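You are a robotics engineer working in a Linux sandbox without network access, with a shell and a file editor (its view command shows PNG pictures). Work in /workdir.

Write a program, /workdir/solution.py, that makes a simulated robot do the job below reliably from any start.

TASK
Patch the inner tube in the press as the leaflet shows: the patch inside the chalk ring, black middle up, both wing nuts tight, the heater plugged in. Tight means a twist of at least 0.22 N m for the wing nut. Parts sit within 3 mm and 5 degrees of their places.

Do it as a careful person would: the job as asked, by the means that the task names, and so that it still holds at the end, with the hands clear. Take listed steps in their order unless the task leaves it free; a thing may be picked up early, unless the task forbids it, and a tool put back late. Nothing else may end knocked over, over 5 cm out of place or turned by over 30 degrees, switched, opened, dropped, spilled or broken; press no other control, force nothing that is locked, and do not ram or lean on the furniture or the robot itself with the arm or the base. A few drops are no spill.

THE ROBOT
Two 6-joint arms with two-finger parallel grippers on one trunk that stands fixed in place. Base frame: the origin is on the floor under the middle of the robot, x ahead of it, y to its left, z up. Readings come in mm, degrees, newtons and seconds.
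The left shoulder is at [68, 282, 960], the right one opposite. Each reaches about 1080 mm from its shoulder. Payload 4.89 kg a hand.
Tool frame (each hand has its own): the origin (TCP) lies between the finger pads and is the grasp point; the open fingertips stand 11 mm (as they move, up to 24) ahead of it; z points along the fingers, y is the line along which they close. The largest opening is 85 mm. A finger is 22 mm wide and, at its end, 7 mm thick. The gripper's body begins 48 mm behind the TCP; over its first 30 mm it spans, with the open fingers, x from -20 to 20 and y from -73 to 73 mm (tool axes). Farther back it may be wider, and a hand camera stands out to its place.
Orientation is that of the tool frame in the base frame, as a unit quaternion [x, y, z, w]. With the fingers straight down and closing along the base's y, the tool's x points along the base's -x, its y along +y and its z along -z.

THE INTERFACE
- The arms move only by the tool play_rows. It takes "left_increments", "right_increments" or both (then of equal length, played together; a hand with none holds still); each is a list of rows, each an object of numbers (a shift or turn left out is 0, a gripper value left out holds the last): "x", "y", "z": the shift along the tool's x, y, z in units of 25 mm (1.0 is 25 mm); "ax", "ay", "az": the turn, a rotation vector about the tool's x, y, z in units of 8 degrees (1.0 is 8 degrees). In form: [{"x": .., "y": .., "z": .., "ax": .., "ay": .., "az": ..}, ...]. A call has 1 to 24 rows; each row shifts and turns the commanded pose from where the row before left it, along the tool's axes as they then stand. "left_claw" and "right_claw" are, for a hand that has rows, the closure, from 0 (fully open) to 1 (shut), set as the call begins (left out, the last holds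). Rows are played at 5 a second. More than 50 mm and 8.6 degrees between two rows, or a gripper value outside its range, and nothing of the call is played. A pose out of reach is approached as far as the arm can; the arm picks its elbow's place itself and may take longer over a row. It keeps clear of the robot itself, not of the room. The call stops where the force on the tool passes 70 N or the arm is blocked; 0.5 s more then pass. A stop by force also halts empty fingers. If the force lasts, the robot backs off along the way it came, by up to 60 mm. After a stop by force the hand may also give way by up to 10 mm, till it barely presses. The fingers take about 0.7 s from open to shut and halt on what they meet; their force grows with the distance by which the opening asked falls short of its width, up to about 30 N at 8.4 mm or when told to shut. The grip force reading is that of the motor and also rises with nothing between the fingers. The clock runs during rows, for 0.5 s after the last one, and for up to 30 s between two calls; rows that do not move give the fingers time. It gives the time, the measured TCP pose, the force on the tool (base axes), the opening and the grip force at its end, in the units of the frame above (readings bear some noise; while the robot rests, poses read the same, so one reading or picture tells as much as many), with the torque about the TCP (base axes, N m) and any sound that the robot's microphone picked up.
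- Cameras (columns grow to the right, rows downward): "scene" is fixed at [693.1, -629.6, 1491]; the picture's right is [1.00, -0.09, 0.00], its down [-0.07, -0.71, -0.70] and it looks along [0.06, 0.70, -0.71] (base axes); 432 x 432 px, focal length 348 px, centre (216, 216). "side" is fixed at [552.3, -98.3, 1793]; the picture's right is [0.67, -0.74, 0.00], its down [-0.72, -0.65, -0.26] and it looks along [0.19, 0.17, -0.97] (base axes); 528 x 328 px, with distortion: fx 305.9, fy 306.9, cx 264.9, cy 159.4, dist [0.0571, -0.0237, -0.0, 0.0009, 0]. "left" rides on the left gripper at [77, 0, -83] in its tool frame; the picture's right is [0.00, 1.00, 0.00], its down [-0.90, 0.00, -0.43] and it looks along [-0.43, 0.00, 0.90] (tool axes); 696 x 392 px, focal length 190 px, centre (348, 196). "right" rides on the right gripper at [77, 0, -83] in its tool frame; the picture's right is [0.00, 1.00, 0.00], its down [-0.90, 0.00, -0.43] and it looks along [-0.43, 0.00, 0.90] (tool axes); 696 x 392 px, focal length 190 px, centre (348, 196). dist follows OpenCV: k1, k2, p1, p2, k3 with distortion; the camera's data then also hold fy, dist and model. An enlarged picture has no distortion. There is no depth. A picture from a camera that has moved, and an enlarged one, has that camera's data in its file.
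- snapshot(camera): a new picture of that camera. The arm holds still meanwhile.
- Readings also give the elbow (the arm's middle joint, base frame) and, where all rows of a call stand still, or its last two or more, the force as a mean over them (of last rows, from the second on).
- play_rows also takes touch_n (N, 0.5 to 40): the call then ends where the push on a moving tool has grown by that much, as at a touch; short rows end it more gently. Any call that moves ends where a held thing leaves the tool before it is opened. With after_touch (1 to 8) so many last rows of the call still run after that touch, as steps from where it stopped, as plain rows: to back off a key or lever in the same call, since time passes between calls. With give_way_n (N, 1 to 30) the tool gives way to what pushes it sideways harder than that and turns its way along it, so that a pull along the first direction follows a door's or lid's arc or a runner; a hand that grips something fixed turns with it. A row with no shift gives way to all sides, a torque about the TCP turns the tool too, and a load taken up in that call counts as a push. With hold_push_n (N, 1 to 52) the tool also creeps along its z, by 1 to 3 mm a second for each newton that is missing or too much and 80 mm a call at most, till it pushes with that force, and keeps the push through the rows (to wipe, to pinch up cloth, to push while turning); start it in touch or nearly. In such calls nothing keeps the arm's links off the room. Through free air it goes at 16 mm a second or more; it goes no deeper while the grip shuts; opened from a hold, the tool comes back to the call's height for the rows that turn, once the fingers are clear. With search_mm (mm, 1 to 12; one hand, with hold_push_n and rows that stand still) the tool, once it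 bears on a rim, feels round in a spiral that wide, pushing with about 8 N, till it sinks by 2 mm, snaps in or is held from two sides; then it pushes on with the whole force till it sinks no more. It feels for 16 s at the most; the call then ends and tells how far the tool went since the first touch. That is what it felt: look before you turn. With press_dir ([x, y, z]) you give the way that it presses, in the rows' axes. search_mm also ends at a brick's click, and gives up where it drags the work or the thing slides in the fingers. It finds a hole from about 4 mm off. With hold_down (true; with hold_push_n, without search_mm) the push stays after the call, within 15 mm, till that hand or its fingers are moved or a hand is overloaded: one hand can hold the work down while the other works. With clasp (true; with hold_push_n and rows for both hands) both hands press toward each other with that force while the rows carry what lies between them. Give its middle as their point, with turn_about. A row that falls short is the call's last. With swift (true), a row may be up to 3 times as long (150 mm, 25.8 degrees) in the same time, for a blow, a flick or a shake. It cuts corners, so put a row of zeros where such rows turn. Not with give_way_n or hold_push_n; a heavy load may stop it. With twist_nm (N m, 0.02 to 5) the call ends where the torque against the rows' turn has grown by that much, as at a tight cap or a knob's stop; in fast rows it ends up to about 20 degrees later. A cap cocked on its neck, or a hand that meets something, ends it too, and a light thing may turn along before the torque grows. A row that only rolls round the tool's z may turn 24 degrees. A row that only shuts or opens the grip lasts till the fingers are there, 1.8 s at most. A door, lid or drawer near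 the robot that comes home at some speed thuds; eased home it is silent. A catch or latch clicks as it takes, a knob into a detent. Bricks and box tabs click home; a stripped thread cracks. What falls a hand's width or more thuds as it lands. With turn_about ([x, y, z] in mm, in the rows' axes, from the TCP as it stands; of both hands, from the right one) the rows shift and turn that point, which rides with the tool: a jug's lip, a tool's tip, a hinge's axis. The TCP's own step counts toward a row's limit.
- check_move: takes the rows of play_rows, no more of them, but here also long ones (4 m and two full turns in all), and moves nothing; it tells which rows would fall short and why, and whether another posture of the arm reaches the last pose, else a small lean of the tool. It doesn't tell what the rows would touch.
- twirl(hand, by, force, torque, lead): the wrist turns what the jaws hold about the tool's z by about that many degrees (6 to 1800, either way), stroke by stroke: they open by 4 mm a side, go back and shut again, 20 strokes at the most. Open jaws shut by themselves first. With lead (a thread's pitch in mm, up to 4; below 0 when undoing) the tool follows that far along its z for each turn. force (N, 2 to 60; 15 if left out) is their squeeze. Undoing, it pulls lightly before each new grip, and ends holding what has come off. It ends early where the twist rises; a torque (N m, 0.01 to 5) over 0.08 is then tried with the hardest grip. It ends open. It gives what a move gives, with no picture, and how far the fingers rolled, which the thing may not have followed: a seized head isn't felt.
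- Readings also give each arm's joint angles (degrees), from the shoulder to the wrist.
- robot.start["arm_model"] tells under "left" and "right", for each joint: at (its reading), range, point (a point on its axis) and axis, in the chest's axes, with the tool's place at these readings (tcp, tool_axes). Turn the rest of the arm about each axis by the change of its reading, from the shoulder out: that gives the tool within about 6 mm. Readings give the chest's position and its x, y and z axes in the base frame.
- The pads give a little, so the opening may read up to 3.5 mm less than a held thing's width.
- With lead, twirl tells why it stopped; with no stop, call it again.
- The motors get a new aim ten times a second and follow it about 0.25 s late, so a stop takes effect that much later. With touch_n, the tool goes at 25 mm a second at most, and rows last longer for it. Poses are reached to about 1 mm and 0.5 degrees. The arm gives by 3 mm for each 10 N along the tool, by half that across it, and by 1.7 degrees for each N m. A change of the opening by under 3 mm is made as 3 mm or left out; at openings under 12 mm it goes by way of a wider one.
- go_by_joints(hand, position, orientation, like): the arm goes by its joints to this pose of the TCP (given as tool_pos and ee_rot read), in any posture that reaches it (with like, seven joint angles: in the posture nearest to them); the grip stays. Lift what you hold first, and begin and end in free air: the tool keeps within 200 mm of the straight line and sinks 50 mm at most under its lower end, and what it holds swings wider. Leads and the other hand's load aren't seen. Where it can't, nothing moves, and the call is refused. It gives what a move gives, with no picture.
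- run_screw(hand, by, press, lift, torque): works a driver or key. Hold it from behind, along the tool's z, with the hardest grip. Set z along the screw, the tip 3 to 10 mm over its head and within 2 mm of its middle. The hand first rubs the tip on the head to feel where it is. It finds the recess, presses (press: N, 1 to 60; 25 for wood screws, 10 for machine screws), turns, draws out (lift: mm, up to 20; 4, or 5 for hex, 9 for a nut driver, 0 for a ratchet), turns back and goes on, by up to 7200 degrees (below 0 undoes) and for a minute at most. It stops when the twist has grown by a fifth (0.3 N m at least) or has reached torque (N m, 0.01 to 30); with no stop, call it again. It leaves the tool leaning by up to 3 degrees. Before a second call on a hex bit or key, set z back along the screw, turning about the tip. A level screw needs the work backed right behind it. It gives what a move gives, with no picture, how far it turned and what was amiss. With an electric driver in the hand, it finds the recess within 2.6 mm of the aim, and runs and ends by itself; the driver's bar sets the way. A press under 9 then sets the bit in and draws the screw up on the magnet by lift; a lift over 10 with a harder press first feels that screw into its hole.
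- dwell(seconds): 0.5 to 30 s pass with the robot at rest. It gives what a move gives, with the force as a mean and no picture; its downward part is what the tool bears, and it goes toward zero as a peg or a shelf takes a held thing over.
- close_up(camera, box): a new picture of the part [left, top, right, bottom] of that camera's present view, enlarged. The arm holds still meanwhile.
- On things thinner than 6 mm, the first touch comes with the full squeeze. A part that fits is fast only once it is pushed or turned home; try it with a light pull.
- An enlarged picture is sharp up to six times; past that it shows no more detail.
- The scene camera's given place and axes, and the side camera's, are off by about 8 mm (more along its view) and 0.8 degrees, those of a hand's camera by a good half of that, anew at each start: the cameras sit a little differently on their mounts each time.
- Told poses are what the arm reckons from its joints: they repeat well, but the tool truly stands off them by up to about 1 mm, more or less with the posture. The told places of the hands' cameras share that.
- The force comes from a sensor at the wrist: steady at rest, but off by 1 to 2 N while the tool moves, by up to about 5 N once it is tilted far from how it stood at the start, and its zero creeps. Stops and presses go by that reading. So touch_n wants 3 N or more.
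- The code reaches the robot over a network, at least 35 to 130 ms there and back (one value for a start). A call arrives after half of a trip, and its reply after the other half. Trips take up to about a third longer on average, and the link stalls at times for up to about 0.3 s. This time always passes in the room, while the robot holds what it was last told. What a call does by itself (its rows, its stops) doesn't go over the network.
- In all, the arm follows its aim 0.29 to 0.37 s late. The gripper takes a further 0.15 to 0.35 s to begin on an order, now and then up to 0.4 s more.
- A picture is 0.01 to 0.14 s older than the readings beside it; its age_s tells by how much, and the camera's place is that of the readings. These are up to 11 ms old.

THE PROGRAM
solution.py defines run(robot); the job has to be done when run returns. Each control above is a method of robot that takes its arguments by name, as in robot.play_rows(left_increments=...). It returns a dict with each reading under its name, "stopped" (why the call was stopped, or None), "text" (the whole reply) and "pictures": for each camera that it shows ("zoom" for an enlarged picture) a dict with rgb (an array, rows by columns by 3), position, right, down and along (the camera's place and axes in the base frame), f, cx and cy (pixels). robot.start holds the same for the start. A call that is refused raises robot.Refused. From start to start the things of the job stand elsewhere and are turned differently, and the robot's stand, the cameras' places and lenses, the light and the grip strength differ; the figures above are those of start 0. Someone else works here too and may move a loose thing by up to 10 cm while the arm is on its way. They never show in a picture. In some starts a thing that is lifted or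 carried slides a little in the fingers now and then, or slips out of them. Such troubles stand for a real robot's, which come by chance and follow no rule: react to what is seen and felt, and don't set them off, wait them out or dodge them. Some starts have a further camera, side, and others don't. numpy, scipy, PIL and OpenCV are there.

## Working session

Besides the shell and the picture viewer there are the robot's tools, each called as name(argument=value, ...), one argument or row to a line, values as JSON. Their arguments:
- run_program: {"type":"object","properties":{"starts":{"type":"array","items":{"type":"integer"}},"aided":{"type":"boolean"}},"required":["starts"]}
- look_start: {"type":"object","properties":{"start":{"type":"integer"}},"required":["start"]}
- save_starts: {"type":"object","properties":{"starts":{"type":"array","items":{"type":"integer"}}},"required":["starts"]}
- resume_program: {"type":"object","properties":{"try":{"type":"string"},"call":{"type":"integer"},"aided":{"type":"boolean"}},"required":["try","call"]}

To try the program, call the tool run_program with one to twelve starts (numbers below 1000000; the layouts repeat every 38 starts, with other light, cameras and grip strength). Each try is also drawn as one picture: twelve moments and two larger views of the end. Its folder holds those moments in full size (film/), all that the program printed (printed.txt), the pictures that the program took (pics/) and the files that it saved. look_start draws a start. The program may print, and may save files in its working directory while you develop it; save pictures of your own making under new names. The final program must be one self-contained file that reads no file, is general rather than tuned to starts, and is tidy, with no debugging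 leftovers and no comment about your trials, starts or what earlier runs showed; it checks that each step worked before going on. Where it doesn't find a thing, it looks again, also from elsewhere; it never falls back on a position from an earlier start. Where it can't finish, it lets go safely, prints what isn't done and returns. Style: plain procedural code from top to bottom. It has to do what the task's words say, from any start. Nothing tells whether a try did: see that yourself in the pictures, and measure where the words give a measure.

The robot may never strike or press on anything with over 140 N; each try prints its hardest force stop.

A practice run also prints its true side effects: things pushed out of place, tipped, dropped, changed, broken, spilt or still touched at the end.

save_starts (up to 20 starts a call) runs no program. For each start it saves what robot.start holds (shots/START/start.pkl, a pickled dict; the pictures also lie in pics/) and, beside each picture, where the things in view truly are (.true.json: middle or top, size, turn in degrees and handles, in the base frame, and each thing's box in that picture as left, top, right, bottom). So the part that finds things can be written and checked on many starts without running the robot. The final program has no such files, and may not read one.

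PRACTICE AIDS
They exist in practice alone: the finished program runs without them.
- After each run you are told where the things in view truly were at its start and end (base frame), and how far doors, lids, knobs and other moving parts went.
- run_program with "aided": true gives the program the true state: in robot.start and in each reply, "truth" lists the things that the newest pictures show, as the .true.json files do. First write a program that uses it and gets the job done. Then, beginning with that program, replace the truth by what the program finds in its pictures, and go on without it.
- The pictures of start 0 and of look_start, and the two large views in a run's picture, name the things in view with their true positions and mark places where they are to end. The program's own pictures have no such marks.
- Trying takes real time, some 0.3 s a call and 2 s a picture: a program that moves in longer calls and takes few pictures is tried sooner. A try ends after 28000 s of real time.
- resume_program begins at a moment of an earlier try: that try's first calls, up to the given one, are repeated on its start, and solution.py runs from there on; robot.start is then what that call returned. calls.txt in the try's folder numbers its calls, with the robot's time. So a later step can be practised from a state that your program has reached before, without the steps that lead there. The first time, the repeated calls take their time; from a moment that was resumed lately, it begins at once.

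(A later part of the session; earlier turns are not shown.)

run_program(
  starts=[160,163,165,167,169,173,179,182],
  aided=true,
)

```text
start 160: the program ran to its end; ended at 257 s after 210 calls; force stops 0; side effects: none; picture: runs/084_start160/film.png
truly, at the start (base frame, mm): rubber patch middle [744.0, 82.0, 761.0], turned -102.0 degrees; round mould plate middle [724.0, -36.0, 744.0], turned 0.0 degrees; heater block middle [704.0, 225.0, 762.0], turned 29.0 degrees; clamp bar middle [777.0, -325.0, 745.0], turned 96.0 degrees; wing nut middle [915.0, -243.0, 750.0], turned -136.0 degrees; wing nut middle [772.0, -386.0, 750.0], turned -45.0 degrees; heater plug middle [989.0, -215.0, 749.0], turned 82.0 degrees; patch rest middle [744.0, 82.0, 750.0], turned -102.0 degrees
truly, at the end (base frame, mm): rubber patch middle [840.0, -65.0, 781.0], turned -124.0 degrees; round mould plate middle [841.0, -66.0, 787.0], turned -6.0 degrees; heater block middle [704.0, 225.0, 762.0], turned 29.0 degrees; clamp bar middle [777.0, -325.0, 745.0], turned 96.0 degrees; wing nut middle [915.0, -243.0, 750.0], turned -136.0 degrees; wing nut middle [772.0, -386.0, 750.0], turned -45.0 degrees; heater plug middle [989.0, -215.0, 749.0], turned 82.0 degrees; blue lead middle [729.0, 461.0, 743.0]; orange lead middle [729.0, 559.0, 743.0]

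start 163: the program ran to its end; ended at 368 s after 269 calls; force stops 0; side effects: none; picture: runs/084_start163/film.png
truly, at the start (base frame, mm): rubber patch middle [636.0, -28.0, 761.0], turned -125.0 degrees; round mould plate middle [667.0, -165.0, 744.0], turned -105.0 degrees; heater block middle [690.0, 125.0, 762.0], turned 47.0 degrees; clamp bar middle [687.0, -411.0, 745.0], turned -106.0 degrees; wing nut middle [606.0, -295.0, 750.0], turned 124.0 degrees; wing nut middle [731.0, -313.0, 750.0], turned 75.0 degrees; heater plug middle [953.0, -287.0, 749.0], turned 84.0 degrees; patch rest middle [636.0, -28.0, 750.0], turned -125.0 degrees; blue lead middle [679.0, 361.0, 743.0]; blue plug middle [776.0, 338.0, 746.0], turned -90.0 degrees; blue plug middle [776.0, 384.0, 746.0], turned -90.0 degrees
truly, at the end (base frame, mm): rubber patch middle [790.0, -165.0, 781.0], turned 117.0 degrees; round mould plate middle [790.0, -165.0, 787.0], turned -101.0 degrees; heater block middle [690.0, 125.0, 762.0], turned 47.0 degrees; clamp bar middle [687.0, -411.0, 745.0], turned -106.0 degrees; wing nut middle [606.0, -295.0, 750.0], turned 124.0 degrees; wing nut middle [731.0, -313.0, 750.0], turned 75.0 degrees; heater plug middle [953.0, -287.0, 749.0], turned 84.0 degrees; orange lead middle [679.0, 459.0, 743.0]; blue lead middle [679.0, 361.0, 743.0]; orange plug middle [776.0, 436.0, 746.0], turned -90.0 degrees; orange plug middle [776.0, 482.0, 746.0], turned -90.0 degrees

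start 165: the program ran to its end; ended at 375 s after 245 calls; force stops 0; side effects: tp mould on the floor; picture: runs/084_start165/film.png
truly, at the start (base frame, mm): rubber patch middle [709.0, 96.0, 761.0], turned -86.0 degrees; round mould plate middle [706.0, -82.0, 744.0], turned 157.0 degrees; heater block middle [759.0, 266.0, 762.0], turned -137.0 degrees; clamp bar middle [763.0, -336.0, 745.0], turned -61.0 degrees; wing nut middle [698.0, -219.0, 750.0], turned 22.0 degrees; wing nut middle [764.0, -221.0, 750.0], turned 144.0 degrees; heater plug middle [974.0, -171.0, 749.0], turned 83.0 degrees; patch rest middle [709.0, 96.0, 750.0], turned -86.0 degrees; blue lead middle [729.0, 461.0, 743.0]; blue plug middle [826.0, 438.0, 746.0], turned -90.0 degrees
truly, at the end (base frame, mm): rubber patch middle [839.0, -65.0, 781.0], turned -52.0 degrees; round mould plate middle [1110.0, -368.0, 4.0], turned 88.0 degrees; heater block middle [759.0, 266.0, 762.0], turned -137.0 degrees; clamp bar middle [763.0, -336.0, 745.0], turned -61.0 degrees; wing nut middle [698.0, -219.0, 750.0], turned 22.0 degrees; wing nut middle [764.0, -221.0, 750.0], turned 144.0 degrees; heater plug middle [974.0, -171.0, 749.0], turned 83.0 degrees; blue lead middle [729.0, 461.0, 743.0]; orange lead middle [729.0, 559.0, 743.0]

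start 167: the program ran to its end; ended at 350 s after 247 calls; force stops 0; side effects: none; picture: runs/084_start167/film.png
truly, at the start (base frame, mm): rubber patch middle [677.0, 23.0, 761.0], turned -68.0 degrees; round mould plate middle [686.0, 110.0, 744.0], turned -91.0 degrees; heater block middle [696.0, 246.0, 762.0], turned -3.0 degrees; clamp bar middle [715.0, -394.0, 745.0], turned -70.0 degrees; wing nut middle [624.0, -145.0, 750.0], turned 112.0 degrees; wing nut middle [641.0, -81.0, 750.0], turned 138.0 degrees; heater plug middle [909.0, -248.0, 749.0], turned 88.0 degrees; patch rest middle [677.0, 23.0, 750.0], turned -68.0 degrees; blue lead middle [679.0, 411.0, 743.0]
truly, at the end (base frame, mm): rubber patch middle [790.0, -115.0, 781.0], turned 163.0 degrees; round mould plate middle [791.0, -114.0, 787.0], turned -75.0 degrees; heater block middle [696.0, 246.0, 762.0], turned -3.0 degrees; clamp bar middle [715.0, -394.0, 745.0], turned -70.0 degrees; wing nut middle [624.0, -145.0, 750.0], turned 112.0 degrees; wing nut middle [641.0, -81.0, 750.0], turned 138.0 degrees; heater plug middle [909.0, -248.0, 749.0], turned 88.0 degrees; blue lead middle [679.0, 411.0, 743.0]; orange lead middle [679.0, 509.0, 743.0]; blue plug middle [776.0, 434.0, 746.0], turned -90.0 degrees; orange plug middle [776.0, 486.0, 746.0], turned -90.0 degrees

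start 169: the program ran to its end; ended at 614 s after 417 calls; force stops 0; side effects: none; picture: runs/084_start169/film.png
truly, at the start (base frame, mm): rubber patch middle [666.0, 31.0, 761.0], turned -100.0 degrees; round mould plate middle [695.0, 260.0, 744.0], turned 18.0 degrees; heater block middle [816.0, 305.0, 762.0], turned -81.0 degrees; clamp bar middle [977.0, -344.0, 745.0], turned 72.0 degrees; wing nut middle [811.0, -357.0, 750.0], turned -45.0 degrees; wing nut middle [675.0, -197.0, 750.0], turned -76.0 degrees; heater plug middle [961.0, -153.0, 749.0], turned 83.0 degrees; patch rest middle [666.0, 31.0, 750.0], turned -100.0 degrees
truly, at the end (base frame, mm): rubber patch middle [840.0, -15.0, 781.0], turned 154.0 degrees; round mould plate middle [840.0, -15.0, 787.0], turned -7.0 degrees; heater block middle [816.0, 305.0, 762.0], turned -81.0 degrees; clamp bar middle [977.0, -344.0, 745.0], turned 72.0 degrees; wing nut middle [811.0, -357.0, 750.0], turned -45.0 degrees; wing nut middle [674.0, -193.0, 750.0], turned -75.0 degrees; heater plug middle [961.0, -153.0, 749.0], turned 83.0 degrees; blue lead middle [729.0, 511.0, 743.0]; orange lead middle [729.0, 609.0, 743.0]

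start 173: the program ran to its end; ended at 376 s after 267 calls; force stops 0; side effects: none; picture: runs/084_start173/film.png
truly, at the start (base frame, mm): rubber patch middle [685.0, 132.0, 761.0], turned -73.0 degrees; round mould plate middle [735.0, 271.0, 744.0], turned -43.0 degrees; heater block middle [656.0, 404.0, 762.0], turned 24.0 degrees; clamp bar middle [793.0, -265.0, 745.0], turned 85.0 degrees; wing nut middle [707.0, -3.0, 750.0], turned -170.0 degrees; wing nut middle [691.0, -149.0, 750.0], turned -92.0 degrees; heater plug middle [999.0, -80.0, 749.0], turned 86.0 degrees; patch rest middle [685.0, 132.0, 750.0], turned -73.0 degrees
truly, at the end (base frame, mm): rubber patch middle [839.0, 35.0, 781.0], turned -102.0 degrees; round mould plate middle [841.0, 35.0, 787.0], turned 130.0 degrees; heater block middle [656.0, 404.0, 762.0], turned 24.0 degrees; clamp bar middle [793.0, -265.0, 745.0], turned 85.0 degrees; wing nut middle [707.0, -3.0, 750.0], turned -170.0 degrees; wing nut middle [691.0, -149.0, 750.0], turned -92.0 degrees; heater plug middle [999.0, -80.0, 749.0], turned 86.0 degrees; blue lead middle [729.0, 561.0, 743.0]

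start 179: the program ran to its end; ended at 584 s after 388 calls; force stops 0; side effects: none; picture: runs/084_start179/film.png
truly, at the start (base frame, mm): rubber patch middle [655.0, 101.0, 761.0], turned -65.0 degrees; round mould plate middle [613.0, -55.0, 744.0], turned -23.0 degrees; heater block middle [624.0, 322.0, 762.0], turned 37.0 degrees; clamp bar middle [685.0, -374.0, 745.0], turned -89.0 degrees; wing nut middle [612.0, -201.0, 750.0], turned -34.0 degrees; wing nut middle [669.0, -274.0, 750.0], turned 71.0 degrees; heater plug middle [885.0, -194.0, 749.0], turned 91.0 degrees; patch rest middle [655.0, 101.0, 750.0], turned -65.0 degrees; heater lead middle [954.0, -200.0, 744.0]
truly, at the end (base frame, mm): rubber patch middle [740.0, -64.0, 781.0], turned -106.0 degrees; round mould plate middle [741.0, -65.0, 787.0], turned -103.0 degrees; heater block middle [624.0, 322.0, 762.0], turned 37.0 degrees; clamp bar middle [685.0, -374.0, 745.0], turned -89.0 degrees; wing nut middle [612.0, -201.0, 750.0], turned -34.0 degrees; wing nut middle [669.0, -274.0, 750.0], turned 71.0 degrees; heater plug middle [885.0, -194.0, 749.0], turned 91.0 degrees; blue lead middle [629.0, 461.0, 743.0]; orange lead middle [629.0, 559.0, 743.0]; blue plug middle [726.0, 438.0, 746.0], turned -90.0 degrees; blue plug middle [726.0, 484.0, 746.0], turned -90.0 degrees; orange plug middle [726.0, 536.0, 746.0], turned -90.0 degrees; orange plug middle [726.0, 582.0, 746.0], turned -90.0 degrees

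start 182: the program ran to its end; ended at 685 s after 417 calls; force stops 0; side effects: none; picture: runs/084_start182/film.png
truly, at the start (base frame, mm): rubber patch middle [741.0, 56.0, 761.0], turned -62.0 degrees; round mould plate middle [701.0, 93.0, 744.0], turned 140.0 degrees; heater block middle [733.0, 194.0, 762.0], turned 92.0 degrees; clamp bar middle [802.0, -321.0, 745.0], turned 114.0 degrees; wing nut middle [713.0, -161.0, 750.0], turned 164.0 degrees; wing nut middle [669.0, 111.0, 750.0], turned -95.0 degrees; heater plug middle [997.0, -200.0, 749.0], turned 83.0 degrees; patch rest middle [741.0, 56.0, 750.0], turned -62.0 degrees
truly, at the end (base frame, mm): rubber patch middle [840.0, -65.0, 781.0], turned -156.0 degrees; round mould plate middle [841.0, -65.0, 787.0], turned -174.0 degrees; heater block middle [733.0, 194.0, 762.0], turned 92.0 degrees; clamp bar middle [802.0, -321.0, 745.0], turned 114.0 degrees; wing nut middle [713.0, -161.0, 750.0], turned 164.0 degrees; wing nut middle [669.0, 111.0, 750.0], turned -95.0 degrees; heater plug middle [997.0, -200.0, 749.0], turned 83.0 degrees; blue lead middle [729.0, 461.0, 743.0]; orange lead middle [729.0, 559.0, 743.0]
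```

```bash
cd /workdir && cp final_v8.py solution.py; cat > dsum.sh <<'E'
for d in runs/$1_*; do echo "$d drops $(grep -c DROP $d/log.txt) finds $(grep -c FOUND $d/log.txt) stray $(grep -c 'stray gripped' $d/log.txt) slides $(grep -c sliding $d/log.txt) done $(grep -c ALLDONE $d/log.txt) $(grep 'Trouble:\|Error' $d/log.txt)"; done
E
bash dsum.sh 084
```

```text
runs/084_start160 drops 4 finds 4 stray 0 slides 0 done 1 
runs/084_start163 drops 6 finds 12 stray 1 slides 0 done 1 
runs/084_start165 drops 5 finds 7 stray 0 slides 0 done 0 <run_path>.Trouble: the plate was not found
runs/084_start167 drops 5 finds 9 stray 1 slides 1 done 1 
runs/084_start169 drops 4 finds 20 stray 3 slides 1 done 1 
runs/084_start173 drops 6 finds 12 stray 0 slides 1 done 1 
runs/084_start179 drops 6 finds 18 stray 4 slides 5 done 1 
runs/084_start182 drops 4 finds 20 stray 12 slides 11 done 1 
```

```bash
cd /workdir && ls && cat build.sh && wc -l p*.py final_v8.py && tail -n 80 runs/084_start182/log.txt | cut -c1-200
```

```text
__pycache__
_e.py
_exp.py
ba0.py
base.py
build.sh
chk.py
dev.py
dsum.sh
e1.py
e10.py
e11.py
e2.py
e3.py
e4.py
e5.py
e6.py
e7.py
e8.py
e9.py
ed.py
exp.py
final_v7.py
final_v8.py
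lg.sh
m1.png
m2.png
m3.png
m_197.png
m_faces.png
m_orange.png
m_plate_faces.png
mkexp.sh
montage.py
old
p1_core.py
p2_press.py
p3_parts.py
p4_fetch.py
p5_job.py
pics
runs
rv.py
shots
solution.py
start0
state_155.pkl
state_197.pkl
t_all.py
t_bias.py
t_bias2.py
t_cal.py
t_cal2.py
t_cal3.py
t_corner.py
t_corner2.py
t_dim.py
t_fb.py
t_fit.py
t_fit2.py
t_grasp.py
t_held.py
t_hid.py
t_hid2.py
t_hid3.py
t_lay.py
t_map.py
t_orange.py
t_patch.py
t_plate.py
t_plate2.py
t_rad.py
t_replay.py
t_sv.py
t_sv2.py
t_tube.py
tools.py
x_corner.py
x_drop.py
x_drop2.py
x_drop3.py
x_drop4.py
x_flip.py
#!/bin/bash
# build.sh dev [extra.py] | final
cd /workdir
if [ "$1" = final ]; then cat p1_core.py p2_press.py p3_parts.py p4_fetch.py p5_job.py | grep -v '^ *note[_a-z]*(' > solution.py
else cat p1_core.py p2_press.py p3_parts.py p4_fetch.py p5_job.py dev.py $2 > solution.py; fi
python3 -m py_compile solution.py && python3 -m pyflakes solution.py 2>/dev/null | head; wc -l solution.py
   276 p1_core.py
   172 p2_press.py
   172 p3_parts.py
   505 p4_fetch.py
   428 p5_job.py
  1436 final_v8.py
  2989 total
514 #281 stopped touch [683.4 -244.6 762.6] [0.20 1.10 1.00]
517 #283 likely patch [715.5 64.7 740.0]
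517 #283 likely patch [720.0 201.2 760.3]
517 #283 likely patch [748.5 24.2 760.0]
517 #283 likely patch [780.0 217.7 740.3]
524 #286 inspect right ((0.50 patch [682.2 -244.0 740.0] 7.68) (0.48 stray patch [683.8 -244.0 737.1] -61.13))
524 #286 FOUND patch [-157.7 -178.7 -40.3]
524 #288   where patch ()
524 #288 grasp patch ((0.37 0 0 54.17 0) (0.39 345 0 54.20 0) (0.42 15 0 54.20 0))
527 #290 hover patch 0.59 [681.9 -243.9 740.0] [-0.33 0.07 -0.00] 2.94
534 #295 reached [0.10 0.04 0.75] [-0.00 -0.00 0.00] [0.50 -0.30 0.40]
536 #296 gripped patch 40.10 [6.5] [0.30 -0.06 1.25] [0.40 -0.90 1.60]
539 #298 DROP patch [-120.5 -150.4 36.9]
540 #301   where patch ()
546 #305 placed patch (0.00 0.00) [0.00 0.00 0.00]
546 #306   stack  
546 #306 likely patch [715.5 64.7 740.0]
546 #306 likely patch [720.0 201.2 760.3]
546 #306 likely patch [748.5 24.2 760.0]
546 #306 likely patch [780.0 217.7 740.3]
549 #308 inspect right ((0.50 patch [721.1 -214.5 740.0] 6.27) (0.48 stray patch [722.9 -214.4 736.5] -142.34))
549 #308 FOUND patch [-118.9 -149.2 -40.3]
549 #310   where patch ()
549 #310 grasp patch ((0.36 0 0 54.17 0) (0.41 345 0 54.20 0) (0.41 15 0 54.20 0))
552 #312 hover patch 0.59 [720.9 -214.5 740.0] [-0.17 -0.02 -0.00] 3.49
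559 #317 reached [-0.21 -0.10 0.15] [-0.00 -0.00 0.00] [1.20 0.20 0.00]
560 #318 gripped patch 40.10 [7.1] [-0.11 0.20 1.05] [-0.10 0.80 2.70]
563 #320 held patch 0.59 40.10 [-0.18 0.62 -0.78] [-0.04 -0.05 -0.01]
567 #325   truth patch [0.18 -0.85 0.55] yaw -121.00 tilt 180
571 #327 stopped touch [840.3 -65.9 802.5] [0.50 0.20 0.70]
571 #327 lowered patch [0.36 -0.12 -0.58] -0.80 [0.50 0.20 0.70]
574 #330 placed patch (0.59 0.59) [0.47 -0.48 -0.00]
574 #331   stack  patch(0,-1,1) t180
577 #334 hover patch 0.59 [840.2 -65.6 780.0] [-0.07 0.03 -0.00] 2.28
582 #339 reached [-0.42 -0.19 -0.45] [0.00 -0.00 -0.00] [0.60 0.30 0.10]
584 #340 gripped patch 39.40 [7.8] [-0.52 -0.29 1.15] [0.30 -0.80 3.2]
593 #349   where patch (((-37 1 43) 128))
605 #352 stopped touch [684.0 -263.2 767.9] [0.90 -0.90 2.10]
607 #354 likely patch [715.5 64.7 740.0]
607 #354 likely patch [720.0 201.2 760.3]
607 #354 likely patch [748.5 24.2 760.0]
607 #354 likely patch [780.0 217.7 740.3]
613 #356 inspect right ((0.89 patch [682.4 -257.4 740.0] 9.06) (0.84 patch [676.5 -256.3 760.0] 19.79))
613 #356 FOUND patch [-157.6 -192.1 -40.3]
613 #358   where patch (((-157 -192 -39) 0))
613 #358 grasp patch ((0.38 0 0 54.17 0) (0.39 345 0 54.20 0) (0.43 15 0 54.20 0))
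616 #360 hover patch 1.00 [682.4 -257.3 740.0] [0.07 0.07 -0.00] 6.48
621 #362 reached [0.38 0.41 -0.25] [-0.00 -0.00 0.00] [0.70 0.10 0.50]
622 #363 gripped patch 39.10 [5.8] [0.38 0.31 1.15] [0.20 -1.40 5.2]
626 #365 held patch 1.00 39.10 [0.33 0.22 -1.15] [-0.25 0.04 0.01]
629 #370   truth patch [0.18 -0.85 2.55] yaw -156.00 tilt 0
633 #372 stopped touch [839.5 -65.4 802.7] [0.30 0.40 0.90]
633 #372 lowered patch [-0.39 0.07 -0.85] -1.21 [0.30 0.40 0.90]
636 #375 placed patch (1.00 1.00) [-0.72 -0.14 -0.00]
636 #376   stack  patch(0,0,1) t0
636 #377 STEP plate
636 #377 likely plate [702.0 93.2 740.3]
636 #377 likely plate [793.5 -125.8 740.0]
636 #377 likely plate [793.5 -4.3 740.3]
636 #377 likely plate [1029.0 -253.3 740.0]
639 #379 inspect right ((0.89 plate [700.1 93.2 740.0] 9.40) (0.19 plate [793.0 -14.2 740.0] 1.75))
639 #379 FOUND plate [-139.9 158.5 -40.3]
639 #381   where plate (((-139 158 -36) 0))
639 #381 grasp plate ((0.52 330 0 68.00 0) (0.57 315 0 68.00 0) (0.62 300 0 68.00 0))
642 #383 hover plate 1.00 [699.8 93.4 740.0] [-0.31 0.23 -0.00] 11.88
649 #388 reached [-0.42 0.50 -0.11] [-0.00 0.00 0.00] [0.40 0.50 0.50]
650 #389 gripped plate 54.10 [26.9] [-0.42 0.50 -0.31] [0.60 0.10 0.90]
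655 #391 DROP plate [-19.6 60.0 40.0]
656 #394   where plate (((-19 64 6) 0))
662 #398 placed plate (0.27 0.79) [-18.2 63.7 -0.00]
662 #399   stack  patch(0,0,1) t0 plate(-19,64,6) t0
664 #401 hover plate 0.95 [819.8 -0.52 783.0] [-1.79 0.90 -0.00] 12.20
670 #406 reached [0.05 -0.68 -0.51] [-0.00 0.00 0.00] [1.20 -0.20 0.60]
672 #407 gripped plate 53.70 [26.6] [-0.05 -0.68 -0.41] [0.70 0.60 0.60]
675 #410   truth plate [1.18 0.15 -0.95] yaw -175.00 tilt 1
678 #412 stopped touch [840.1 -64.8 804.9] [1.00 0.30 1.10]
678 #412 lowered plate [0.02 0.34 0.70] -1.00 [1.00 0.30 1.10]
681 #415 placed plate (1.00 1.00) [0.64 0.56 -0.00]
681 #416   stack  patch(0,0,1) t0 plate(1,0,7) t0
681 #416 ALLDONE
```

```bash
cd /workdir && cat p4_fetch.py
```

```text
# ---------------------------------------------------------------- finding and taking a part

# width between the fingers, opening asked to hold it, height of the fingertips over its underside
GRIPS = {"patch": (40.0, 37.0, -1.0), "plate": (54.0, 46.0, 1.5), "block": (54.0, 0.0, 6.0),
         "bar": (38.0, 0.0, 2.0), "fallen bar": (10.0, 0.0, 22.0), "nut": (17.0, 0.0, 3.0),
         "fallen nut": (38.0, 0.0, 1.5), "plug": (18.0, 0.0, 1.5)}
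SEATS = {"patch": 0.0, "plate": 3.0, "block": 11.0, "bar": 37.0}
BAR_TOP = 47.0
SOCKET_TOP = 55.0
REST_HEIGHT = 20.0
TABLE = np.array([[-216.0, -398.0], [240.0, 470.0]])
HIDING_PLACES = ((15.0, 190.0), (15.0, -190.0), (100.0, 270.0), (100.0, -270.0))
# the turns of the hand from the part's own yaw, and the pitches, with which it can be gripped
TURNS = {"patch": range(0, 360, 15), "plate": range(0, 360, 15),
         "block": (0, 180), "bar": (0, 180), "fallen bar": (0, 180),
         "nut": (*range(-45, 46, 15), *range(135, 226, 15)), "fallen nut": (170, 180, 190),
         "plug": range(156, 205, 8)}
PITCHES = {"plug": (-55, -45), "fallen nut": (0, -15, 15)}
DRAGGING = {"nut": 5.5, "fallen nut": 5.5, "plug": 15.0}  # cost of first dragging a part clear of the press
WING_PLAY = 33.0  # degrees that a nut can turn between the pads till its wings meet them
SURE_ENOUGH = 0.47
ON_TABLE = vec(10, 10, 0.01, 0.01, 0.01, 15)


def press_boxes():
    """What stands on the press by now, as boxes (middle x, half x, half y, top) from the ring's middle."""
    boxes = [(0, 36, 90, 3)] + [(end * STUD_SPAN, 5, 5, STUD_TOP) for end in (-1, 1)]
    if "block" in state["done"]:
        boxes += [(0, 30, 27, 37), (0, 68, 19, BAR_TOP), (0, 11, 11, SOCKET_TOP)]
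    return boxes + [(nut["end"] * STUD_SPAN, 20, 20, 76) for nut in state["nuts"]]


def table_in(hand, view):
    """The picture with the press and the tube marked as hiding the table."""
    press = [box_corners((middle - half_x, middle + half_x), (-half_y, half_y), (-20, top))
             for middle, half_x, half_y, top in press_boxes()]
    wall_points = TUBE_RADIUS * ring_points(1.0, 16)
    hoops = [vec(*np.where(spoke[:2] > 0, TUBE_CORE[1], TUBE_CORE[0]), TUBE_RADIUS - RING_HEIGHT)
             + spoke * (TUBE_BEND + wall_points[:, :1]) + UP * wall_points[:, 1:2]
             for spoke in ring_points(1.0, 60, 3, 363)]
    tube = [np.r_[hoops[k - 1], hoops[k]] for k in range(len(hoops))]
    return hiding(view, [on_press(hand) + corners @ press_frame(hand).T for corners in press + tube])


def sightings(kind, hand, view, middle, half, grain, most):
    """The part in any of the ways it may lie within the table's bounds, as (score, shape, place, yaw)."""
    ways = [(shape, 0.0) for shape in OUTLINES if shape.endswith(kind)] + [(kind, REST_HEIGHT)] * (kind == "patch")
    found = []
    for shape, level in ways:
        low, high = (np.clip(middle[:2] + s * half, *(state["ring"][:2] + TABLE)) for s in (-1, 1))
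        area = vec(*(low + high) / 2, table_height(hand) + level), np.maximum((high - low) / 2, 20)
        found += [(score, shape, place, yaw) for score, place, yaw in candidates(shape, view, *area, grain, most)]
    return found


def likely_places(kind, wanted):
    """Where the survey pictures show something like the part; likely ones in reach of the wanted hand come first."""
    def rank(sighting):
        return -sighting[0] - 0.15 * (spare_reach(wanted, sighting[2] + UP * 70, FINGERS_DOWN) > 12)

    found, places, grain = [], [], 2.5 if kind in ("block", "bar") else 1.5
    for hand, view in zip(HANDS, state["survey"]):
        found += sightings(kind, hand, table_in(hand, view), state["ring"], 500, grain, 4)
    for _, _, place, _ in sorted(found, key=rank):
        if all(np.linalg.norm((place - old)[:2]) > 25 for old in places + state["emptied"].get(kind, [])):
            places.append(place)
            note("likely", kind, place)
    return places[:3]


def finger_reach(opening):
    """How far the fingertips stand ahead of the TCP."""
    return float(np.interp(opening, (0, 18, 40, 55, 85), (23.8, 24.1, 22.3, 20.0, 10.8)))


def grasp_pose(kind, place, yaw, pitch):
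    """The tool's pose to take a part that lies at place, tipped by pitch about the line along which it closes."""
    span, _, height = GRIPS[kind]
    axes = attitude(yaw, pitch * heading(yaw)[:2])
    along = -7.0 if kind == "fallen nut" else pitch / 9.0
    tips = place + UP * (height + 11.0 * abs(np.sin(np.radians(pitch)))) + heading(yaw) * along
    return tips - axes[:, 2] * finger_reach(span), axes


def pitch_needed(hand, kind):
    """How far this hand has to be tipped in order to bring the part over its goal on the press."""
    over_studs = on_press(hand, state["goal"][0], 0.0, STUD_TOP + 8)
    return next((p for p in range(30) if spare_reach(hand, *grasp_pose(kind, over_studs, 0.0, p)) > 3), 30)


def hand_for(kind, place, wanted):
    """The hand that reaches the part and then the press with the least tipping; wanted wins a tie."""
    def cost(hand):
        short = 12.0 - spare_reach(hand, vec(*place[:2], place[2] + 70), FINGERS_DOWN)
        return 5 * max(short, 0.0) + pitch_needed(hand, kind) + 0.5 * (hand != wanted)

    return wanted if kind == "plug" else min(HANDS, key=cost)


def pin_yaw(view, place, yaw):
    """Of the plug's two ends, the one without the yellow cord."""
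    yellow = paint("plug", view["rgb"]) * ramp(view["rgb"][..., 1] - view["rgb"][..., 2], 0.1, 0.3)
    amounts = [sample(yellow, project(view, place + UP * 6 + np.array(
        [ring_points(r, 12, end - 25, end + 25) for r in range(28, 48, 2)]))).mean() for end in (yaw, yaw + 180)]
    return yaw + 180 * (amounts[0] > amounts[1])


def inspect(hand, kind, near):
    """Look closely around a place, from both sides if it is by the tube.

    Returns how sure the best find is, the shape that the part shows, its place, its yaw and the picture.
    """
    park(other(hand))
    (off, outward), found = off_tube(hand, near), []
    for facing in (0.0, 0.9 * bearing(outward)) if abs(off) < 30 else (0.0,):
        travel(hand, *drawn_in(hand, vec(*near[:2], table_height(hand) + 170), attitude(facing)), opening=85.0, rest=2)
        view = table_in(hand, look(hand, near + ring_points(135.0, 8)))
        for score, shape, place, yaw in sightings(kind, hand, view, near, 160, 1.5 if kind in SEATS else 1.0, 3):
            for across in (0, 90) if kind == "plug" else (0,):
                quality, fitted, axes = fit(shape, view, place, turn(UP * (yaw + across)), ON_TABLE)
                found.append(((score + quality) / 2, shape, fitted, bearing(axes[:, 0]), view))
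        disc = orange_disc(view, near) if kind == "patch" else None
        if disc is not None:
            found.append((SURE_ENOUGH + 0.01, "stray patch", *disc[:2], view))
    note("inspect", hand, [f[:4] for f in sorted(found, key=lambda f: -f[0])[:2]])
    sure, shape, place, yaw, view = max(found, key=lambda f: f[0] - np.linalg.norm((f[2] - near)[:2]) / 2000)
    return sure, shape, place, pin_yaw(view, place, yaw) if kind == "plug" else yaw, view


def find(kind, wanted, near):
    """Where the part lies: (hand, shape, place, yaw, picture). Looks near first, then all over the table."""
    least = SURE_ENOUGH - 0.08 * (kind == "plate")
    for offset in (None,) + SURVEY_OFFSETS:
        if offset is not None:
            survey(offset)
        under_tube = [on_press(wanted, x, y, -RING_HEIGHT) for x, y in HIDING_PLACES if offset == SURVEY_OFFSETS[0]]
        for guess in near + likely_places(kind, wanted) + under_tube:
            for _ in range(2):
                hand = hand_for(kind, guess, wanted)
                sure, shape, place, yaw, view = inspect(hand, kind, guess)
                state["emptied"].setdefault(kind, []).append(place if sure > least else guess)
                if sure < least:
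                    break
                if hand == hand_for(kind, place, wanted) and np.linalg.norm((place - guess)[:2]) < 120:
                    return hand, shape, place, yaw, view
                guess = place
        near = []
    raise Trouble(f"the {kind} was not found")


def clearance(hand, at, axes, opening):
    """The room between the hand and the press, and between the gripper's body and the tube."""
    profile = [(opening / 2 + y, z) for y, z in ((0, 22), (8, 22), (12, 0), (20, -12))]
    profile += [(45, -20), (55, -25), (62, -35)]
    fingers = np.concatenate([box_corners((-11, 0, 11), (-y, y), (z,)) for y, z in profile]) @ axes.T + at
    body = np.r_[box_corners(range(-20, 21, 10), np.linspace(-73, 73, 19), (-48, -70)),
                 box_corners(range(-38, 106, 11), range(-33, 34, 11), (-78,))] @ axes.T + at
    points = (np.r_[fingers, body] - on_press(hand)) @ press_frame(hand)
    outside = [np.maximum(np.abs(points - (middle, 0, -100)) - (half_x, half_y, top + 100), 0)
               for middle, half_x, half_y, top in press_boxes()]
    over_tube = np.maximum(body[:, 2] - table_height(hand) - TUBE_RADIUS, 0)
    to_tube = np.hypot(off_tube(hand, body)[0], over_tube).min() - TUBE_RADIUS
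    return min(np.linalg.norm(outside, axis=-1).min(), to_tube)


def tube_overlap(hand, place, points):
    """By how much points come too near the tube, or reach past it, as seen from a part at place."""
    off = off_tube(hand, points)[0] * np.sign(off_tube(hand, place)[0])
    return max(TUBE_RADIUS + 10.0 - off.min(), 0.0)


def finger_corners(at, axes, opening):
    return at + box_corners((-11, 11), (-opening / 2 - 12, 0, opening / 2 + 12), (11,)) @ axes.T


def clutter(view):
    """How much each pixel differs from the bare table: coloured or bright things stand in the fingers' way."""
    high, low = view["rgb"].max(2), view["rgb"].min(2)
    odd = np.maximum(ramp((high - low) / (high + 0.15), 0.12, 0.22), ramp(low, 1.5, 1.8))
    return (odd * (1 - view["hidden"])).astype(np.float32)


def clutter_beside(kind, place, yaw, view):
    frame = turn(UP * yaw)
    return clutter(hiding(view, [place + silhouette(OUTLINES[kind], (view["place"] - place) @ frame)[0] @ frame.T]))


def grasp_cost(hand, place, at, axes, opening):
    """How cramped or strained the hand is at a grasp of the part at place; infinite where it would hit something."""
    room, roll = clearance(hand, at, axes, opening), abs(wrist_roll(hand, at, axes))
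    reach = min(spare_reach(hand, at + UP * rise, axes) for rise in (0, 50))
    if room < 1.5:
        return np.inf
    return (max(12 - room, 0) ** 2 / 5 + tube_overlap(hand, place, finger_corners(at, axes, opening)) / 4
            + 2 * max(3 - reach, 0) + roll / 300 + 50 * (roll > 170))


def misses_at(place, yaw):
    return sum(np.linalg.norm(old - place) < 8 and abs(wrap(turned - yaw, 180)) < 7 for old, turned in state["missed"])


def best_grasp(hand, kind, place, yaw, view):
    """The grasp with the most room for the hand: (turn from the part's yaw, pitch, opening, shift along the part).

    For a small part beside the press, turns that only serve to drag it away are weighed as well.
    Returns None where the hand has no room at all.
    """
    outline, busy = OUTLINES[kind], clutter_beside(kind, place, yaw, view)
    on_table = place[2] < table_height(hand) + REST_HEIGHT / 2
    cornered = kind in DRAGGING and over_base(hand, place + ring_points(70.0)) > 0
    turns = {*TURNS[kind], *range(0, 360, 15)} if cornered else TURNS[kind]
    usual_pitches = PITCHES.get(kind, (pitch_needed(hand, kind), -15, 15, -28, 28))
    options = []
    for extra, along, room in product(turns, (0, -58, 58) if kind.endswith("bar") else (0,), (14, 7)):
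        between = outline[:, :2] @ turn(UP * extra)[:2, :2]
        span = max(2 * np.abs(between[np.abs(between[:, 0]) < 14, 1]).max(), GRIPS[kind][0])
        point, opening = place + heading(yaw) * along, span + room
        beside, across = np.linspace(span / 2 + 2, opening / 2 + 10, 6), np.linspace(-13, 13, 9)
        prints, sweep = (point + box_corners(across, ys, (4,)) @ turn(UP * (yaw + extra)).T
                         for ys in (np.r_[-beside, beside], np.linspace(-1, 1, 21) * (opening / 2 + 9)))
        blocked = 30 * sample(busy, project(view, prints[None])).mean() + 3 * over_base(hand, sweep)
        askew = (wrap(extra, 180) / 30) ** 2 * (kind not in ("patch", "plate"))
        cost, pitches = (askew, usual_pitches) if extra in TURNS[kind] else (DRAGGING[kind], (0, -15, 15))
        cost += blocked * on_table + 5 / room + 4 * misses_at(point, yaw + extra) + abs(along) / 20
        for pitch in pitches:
            cramped = grasp_cost(hand, place, *grasp_pose(kind, point, yaw + extra, pitch), opening)
            options.append((cost + cramped + abs(pitch - pitches[0]) / 7, extra, pitch, opening, along))
    note("grasp", kind, sorted(options)[:3])
    return min(options)[1:] if min(options)[0] < np.inf else None


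def holds(hand, kind):
    span, asked, _ = GRIPS[kind]
    return max(span - 4.5, asked + 1.2) < width(hand) < span + 2.5


def empty(hand, kind):
    return not holds(hand, kind) and width(hand) < GRIPS[kind][1] + 3


def reach_down(hand, kind, at, axes, aside):
    """Lower the open fingers to a grasp, by way of aside where the tube is in their way; False if they are held up."""
    beside_tube = np.linalg.norm(aside) > 0.5
    if beside_tube:
        move(hand, at + aside + UP * (OUTLINES[kind][:, 5].max() + 3 - GRIPS[kind][2]), axes, step=4.0, touch_n=4.0)
        shift(hand, (at - tool(hand)[0]) * [1, 1, 0], step=2.0, rest=1, touch_n=12.0)
        shift(hand, (at - tool(hand)[0]) * UP, step=2.0, rest=1, touch_n=12.0)
    elif move(hand, at, axes, step=4.0, touch_n=4.0) and tool(hand)[0][2] > at[2] + 0.7:
        shift(hand, UP * 2, rest=1)
        move(hand, at, axes, step=2.0, touch_n=5.0)
    note("reached", tool(hand)[0] - at, aside, reading(hand, "wrist_force"))
    return tool(hand)[0][2] < at[2] + 3


def take(hand, kind, place, yaw, extra, pitch, opening, along=0, on_table=True):
    """Look again from close by, grip the part and slide it clear of the tube: its pose in the tool frame, or None."""
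    outline = OUTLINES[kind]
    at, axes = grasp_pose(kind, place, yaw + extra, pitch)
    hover = 80.0 if kind == "fallen bar" else max(table_height(hand) + 50.0 - place[2], 25.0)
    travel(hand, *drawn_in(hand, at + UP * hover, axes), opening=opening, rest=2)
    view = look(hand, place + ring_points(np.abs(outline[:, :2]).max() + 18, 8))
    quality, fitted, frame = fit(kind, table_in(hand, view) if on_table else view, place, turn(UP * yaw), ON_TABLE)
    note("hover", kind, quality, fitted, fitted - place, wrap(bearing(frame[:, 0]) - yaw))
    if quality < 0.22 or np.linalg.norm(fitted - place) > 6:
        return None
    if kind not in ("patch", "plate"):
        yaw = bearing(frame[:, 0])
    off_middle = heading(yaw) * along
    at, axes = grasp_pose(kind, fitted + off_middle, yaw + extra, pitch)
    off, outward = off_tube(hand, fitted)
    away = np.sign(off) * outward
    aside = away * tube_overlap(hand, fitted, finger_corners(at, axes, opening)) * on_table
    settle(hand, *drawn_in(hand, at + aside + UP * hover, axes))
    gripped = reach_down(hand, kind, at, axes, aside) and grip(hand, GRIPS[kind][1]) and holds(hand, kind)
    note("gripped", kind, width(hand), reading(hand, "gripper_force"), tool(hand)[0] - at, reading(hand, "wrist_force"))
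    if not gripped:
        state["missed"].append((fitted + off_middle, yaw + extra))
        grip(hand, opening)
        shift(hand, UP * hover + aside)
        return None
    at, axes = tool(hand)
    askew = np.clip(wrap(extra, 180), -WING_PLAY, WING_PLAY) if kind == "nut" else 180 * (kind not in SEATS)
    if on_table:
        points = np.r_[fitted + outline[:, :2] @ frame[:, :2].T, finger_corners(at - off_middle, axes, opening)]
        way = unit(away + off_middle / 60.0)
        slide = way * next((d for d in range(0, 100, 3) if tube_overlap(hand, fitted, points + way * d) < 3), 100)
        if slide.any() and shift(hand, slide + UP * 0.5, step=5.0, touch_n=25.0):
            note("stalled", slide, tool(hand)[0] - at, width(hand), reading(hand, "wrist_force"))
            grip(hand, opening + 7)
            shift(hand, UP * hover)
            return None
        state["taken from"] = fitted + slide, turn(UP * (yaw + extra - askew))
    return axes.T @ (fitted - at) * [1, 0, 1], axes.T @ turn(UP * (yaw + extra - askew))


def drag(hand, kind, place, yaw, pitch, opening, legs):
    """Grip a part where it lies, slide it over the table leg by leg, and let go; returns where it is left."""
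    at, axes = grasp_pose(kind, place, yaw, pitch)
    travel(hand, *drawn_in(hand, at + UP * 60, axes), opening=opening, rest=2)
    if reach_down(hand, kind, at, axes, np.zeros(3)) and grip(hand, GRIPS[kind][1]) > GRIPS[kind][1] + 3:
        for leg in legs:
            shift(hand, leg, step=3.0, touch_n=25.0)
            place = place + leg
            note("dragged", tool(hand)[0] - at, width(hand), reading(hand, "wrist_force"))
    else:
        state["missed"].append((place, yaw))
    grip(hand, opening + 5)
    shift(hand, UP * 60, step=6.0)
    return place


def drag_out(hand, place):
    """Straddle the plate under the tube, slide it along to where the tube yields, and out from under it."""
    outward = off_tube(hand, place)[1]
    yaw = min(bearing(outward) + vec(-90, 90), key=lambda y: abs(wrist_roll(hand, place, attitude(y))))
    side = np.sign(place[1] - on_press(hand)[1])
    corner = on_press(hand, TUBE_CORE[0, 0], side * TUBE_CORE[1, 1], -RING_HEIGHT)
    outward = heading(side * min(abs(bearing(outward)), 150.0))
    legs = (corner + outward * TUBE_BEND - place) * [1, 1, 0], outward * 40.0
    return drag(hand, "plate", place, yaw, 0.0, 80.0, legs)


def slide_free(hand, kind, place, view):
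    """Press the shut fingers on a disc that they can't get round, and slide it away; returns where it is left."""
    def in_the_way(leg):
        path = np.concatenate([place + leg * along + ring_points(GRIPS[kind][0] * out, 24)
                               for along, out in product((0.33, 0.67, 1.0), (0.15, 0.35, 0.5))])
        return (60 * sample(busy, project(view, path[None])).mean()
                + 3 * over_base(hand, path) + tube_overlap(hand, place, path) ** 2 / 30)

    busy = clutter_beside(kind, place, 0.0, view)
    leg = min(ring_points(55.0, 36), key=in_the_way)
    at, axes = min((grasp_pose(kind, place, yaw, pitch) for pitch, yaw in product((0, 15), range(0, 360, 30))),
                   key=lambda p: sum(grasp_cost(hand, place, p[0] + by, p[1], 0.0) for by in (0, leg)) + 9 * p[1][2, 2])
    travel(hand, *drawn_in(hand, at + UP * 60, axes), opening=0.0, rest=2)
    move(hand, at, axes, step=4.0, touch_n=4.0)
    note("sliding", kind, leg, tool(hand)[0] - at, yaw_and_lean(axes), reading(hand, "wrist_force"))
    shift(hand, leg, step=3.0, hold_push_n=6.0)
    note("slid", tool(hand)[0] - at, reading(hand, "wrist_force"), state["readings"]["stopped"])
    shift(hand, UP * 60)
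    return place + leg


def tool_for(held, place, frame):
    """The tool's pose that puts the held part at place with the axes frame."""
    axes = frame @ held[1].T
    return place - axes @ held[0], axes


def carry(hand, place, axes):
    """Bring the held part low over the table to the press, then in between the studs or else over them.

    Returns why the arm stopped early, or None.
    """
    here, now = tool(hand)
    lifted, away = here + UP * 55, (here - state["ring"]) * [1, 1, 0]
    stops = [drawn_in(hand, lifted, now)]
    gate = place + vec(-25.0, np.copysign(80.0, away[1]), 0.0)
    if place[2] < on_press(hand, z=STUD_TOP)[2] and spare_reach(hand, gate, axes) > 1.5:
        if abs(away[1]) < 80:
            stops.append(drawn_in(hand, vec(lifted[0], gate[1], lifted[2]), now))
        return follow(hand, stops + [(gate, axes), (place, axes)], step=25.0)
    if np.linalg.norm(away) > 190:
        stops.append(drawn_in(hand, lifted - away + unit(away) * 170, now))
    return follow(hand, stops, step=25.0) or travel(hand, place, axes, step=25.0)


def below(hand):
    return vec(*tool(hand)[0][:2], table_height(hand))


def held_pose(hand, kind, held):
    """The part's pose in the tool frame as the hand's camera shows it; it may have slid or tipped."""
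    at, axes = tool(hand)
    place, frame = at + axes @ held[0], axes @ held[1]
    view = look(hand, place + np.c_[OUTLINES[kind][:, :2] * 1.4, OUTLINES[kind][:, 5]] @ frame.T)
    pads, best = at + axes[:, 2] * (finger_reach(width(hand)) - 3), (0.3, place, frame)
    for pitch in (0, -12, 12, -25, 25):
        tipped = turn(axes[:, 1] * pitch)
        found = fit(kind, view, pads + tipped @ (place - pads), tipped @ frame,
                    vec(6, 1, 1.5, 1, 10, 10 if kind == "nut" else 1.5))
        best = found if found[0] > best[0] + 0.05 else best
    note("held", kind, best[0], width(hand), frame.T @ (best[1] - place), Rot.from_matrix(frame.T @ best[2]).as_rotvec(degrees=True))
    return axes.T @ (best[1] - at), axes.T @ best[2]


def free_spot(hand, wanted):
    """A bare place on the table before the press that both these hands reach, with room on this hand's side."""
    def cost(spot):
        room = spot + np.array([[(x, SIDE[hand] * y, 0) for x in range(-55, 56, 5)] for y in range(-50, 150, 5)])
        return (sum(sample(clutter(view), project(view, room)).mean() for view in state["survey"])
                + sum(max(30 - spare_reach(h, spot + UP * 70, FINGERS_DOWN), 0) for h in (hand, wanted))
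                + np.linalg.norm(spot - state["ring"]) / 20000)

    return min((on_press(hand, -155, y, -RING_HEIGHT) for y in range(-300, 301, 20)), key=cost)


def set_down(hand, place, axes):
    """Bring the tool over a pose on the table, lower it till it touches, and let go."""
    if not travel(hand, *drawn_in(hand, place + UP * 45, axes), step=25.0):
        move(hand, place - UP * 8, axes, step=4.0, touch_n=4.0)
    grip(hand, width(hand) + 16)
    shift(hand, UP * 45)


def put_back(hand, held):
    set_down(hand, *tool_for(held, *state["taken from"]))
    return state["taken from"][0]


def lay_flat(hand, near):
    """Take the patch from where it leans or lodges, by its level diameter, to bare table; returns where it is left."""
    def cost(yaw, pitch):
        cramped = grasp_cost(hand, place, *grasp_pose("patch", place, yaw, pitch), opening)
        askew = (span - breadth) * np.sin(np.radians(yaw - slope)) ** 2
        return min(cramped, 99) + 3 * askew + abs(pitch) / 7 + 4 * misses_at(place, yaw)

    span, asked, _ = GRIPS["patch"]
    opening, eye = span + 10, vec(*near[:2], table_height(hand) + 240)
    travel(hand, *drawn_in(hand, eye - FINGERS_DOWN @ state["camera"][hand]["place"], FINGERS_DOWN), rest=2)
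    view = table_in(hand, look(hand, near + ring_points(95.0, 8)))
    disc = orange_disc(view, near)
    note("stray", disc)
    if disc is None:
        return near
    place, slope, breadth = disc
    yaw, pitch = min(product(range(0, 360, 10), (0, -15, 15)), key=lambda option: cost(*option))
    at, axes = grasp_pose("patch", place, yaw, pitch)
    travel(hand, *drawn_in(hand, at + UP * 45, axes), opening=opening, rest=2)
    move(hand, at - UP * 9, axes, step=4.0, touch_n=4.0)
    grip(hand, asked)
    note("stray gripped", yaw, pitch, cost(yaw, pitch), tool(hand)[0] - at, width(hand))
    shift(hand, UP * 45, rest=1)
    if holds(hand, "patch"):
        spot = free_spot(hand, hand)
        set_down(hand, *grasp_pose("patch", spot, yaw, pitch))
        return spot
    state["missed"].append((place, yaw))
    return slide_free(hand, "patch", vec(*place[:2], table_height(hand)), view)


def swing_over(hand, held):
    """Swing the held part up by most of a quarter turn and let it settle on a free spot; this rights a fallen nut."""
    spot, toward = free_spot(hand, hand), -90.0 * SIDE[hand]
    axes = attitude(toward + 180, 62.0 * heading(toward)[:2])
    set_down(hand, spot + UP * 13 - axes @ held[0], axes)
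    return spot


def tip_over(hand):
    """Let go of the bar that stands on its edge, and push it over with a finger, away from the tube."""
    (off, outward), across = off_tube(hand, below(hand)), tool(hand)[1][:, 1]
    grip(hand, 50.0)
    shift(hand, across * np.copysign(45.0, off * across @ outward), step=5.0, touch_n=10.0)
    shift(hand, UP * 45)
    return below(hand)


def fetch(kind, wanted, goal, near, frame=np.eye(3)):
    """Find the part, take it and bring it to a goal given from the ring's middle.

    A part that could only be taken awkwardly, or by the wrong hand, is first moved to a better place.
    Returns the hand, and the part's pose in the tool frame or None if it slips out on the way.
    """
    state["goal"], misses = goal, 0
    for _ in range(30):
        hand, shape, place, yaw, view = find(kind, wanted, near)
        if kind == "plate" and abs(off_tube(hand, place)[0]) < 16:
            near = [drag_out(hand, place)]
            continue
        grasp = best_grasp(hand, shape, place, yaw, view) if shape in GRIPS else None
        if kind in ("patch", "plate") and (grasp is None or misses == 2):
            near, misses = [lay_flat(hand, place) if kind == "patch" else slide_free(hand, kind, place, view)], 0
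            continue
        if grasp is None:
            raise Trouble(f"the {kind} lies where the hand has no room")
        extra, pitch, opening, along = grasp
        if extra not in TURNS[shape]:
            away = unit((place - on_press(hand)) * [1, 1, 0])
            near = [drag(hand, shape, place, yaw + extra, pitch, opening, [away * 45 + UP * 1.5])]
            continue
        held = take(hand, shape, place, yaw, extra, pitch, opening, along)
        if held is None:
            near, misses = [place], misses + 1
        elif along:
            grip(hand, opening + 7)
            shift(hand, UP * 50)
            near = [state["taken from"][0]]
        elif shape == "fallen nut":
            near = [swing_over(hand, held)]
        elif shape == "fallen bar":
            near = [tip_over(hand)]
        elif hand != wanted and kind == "nut" or kind != "plug" and not pitch_needed(hand, kind) <= pitch <= 15:
            near = [free_spot(hand, other(hand))]
            set_down(hand, *tool_for(held, near[0], state["taken from"][1]))
        else:
            stopped = carry(hand, *tool_for(held, on_press(hand, *goal), press_frame(hand) @ frame))
            if empty(hand, kind):
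                return hand, None
            if holds(hand, kind) and not stopped:
                return hand, held
            near = [put_back(hand, held)]
    raise Trouble(f"the {kind} could not be picked up")
```

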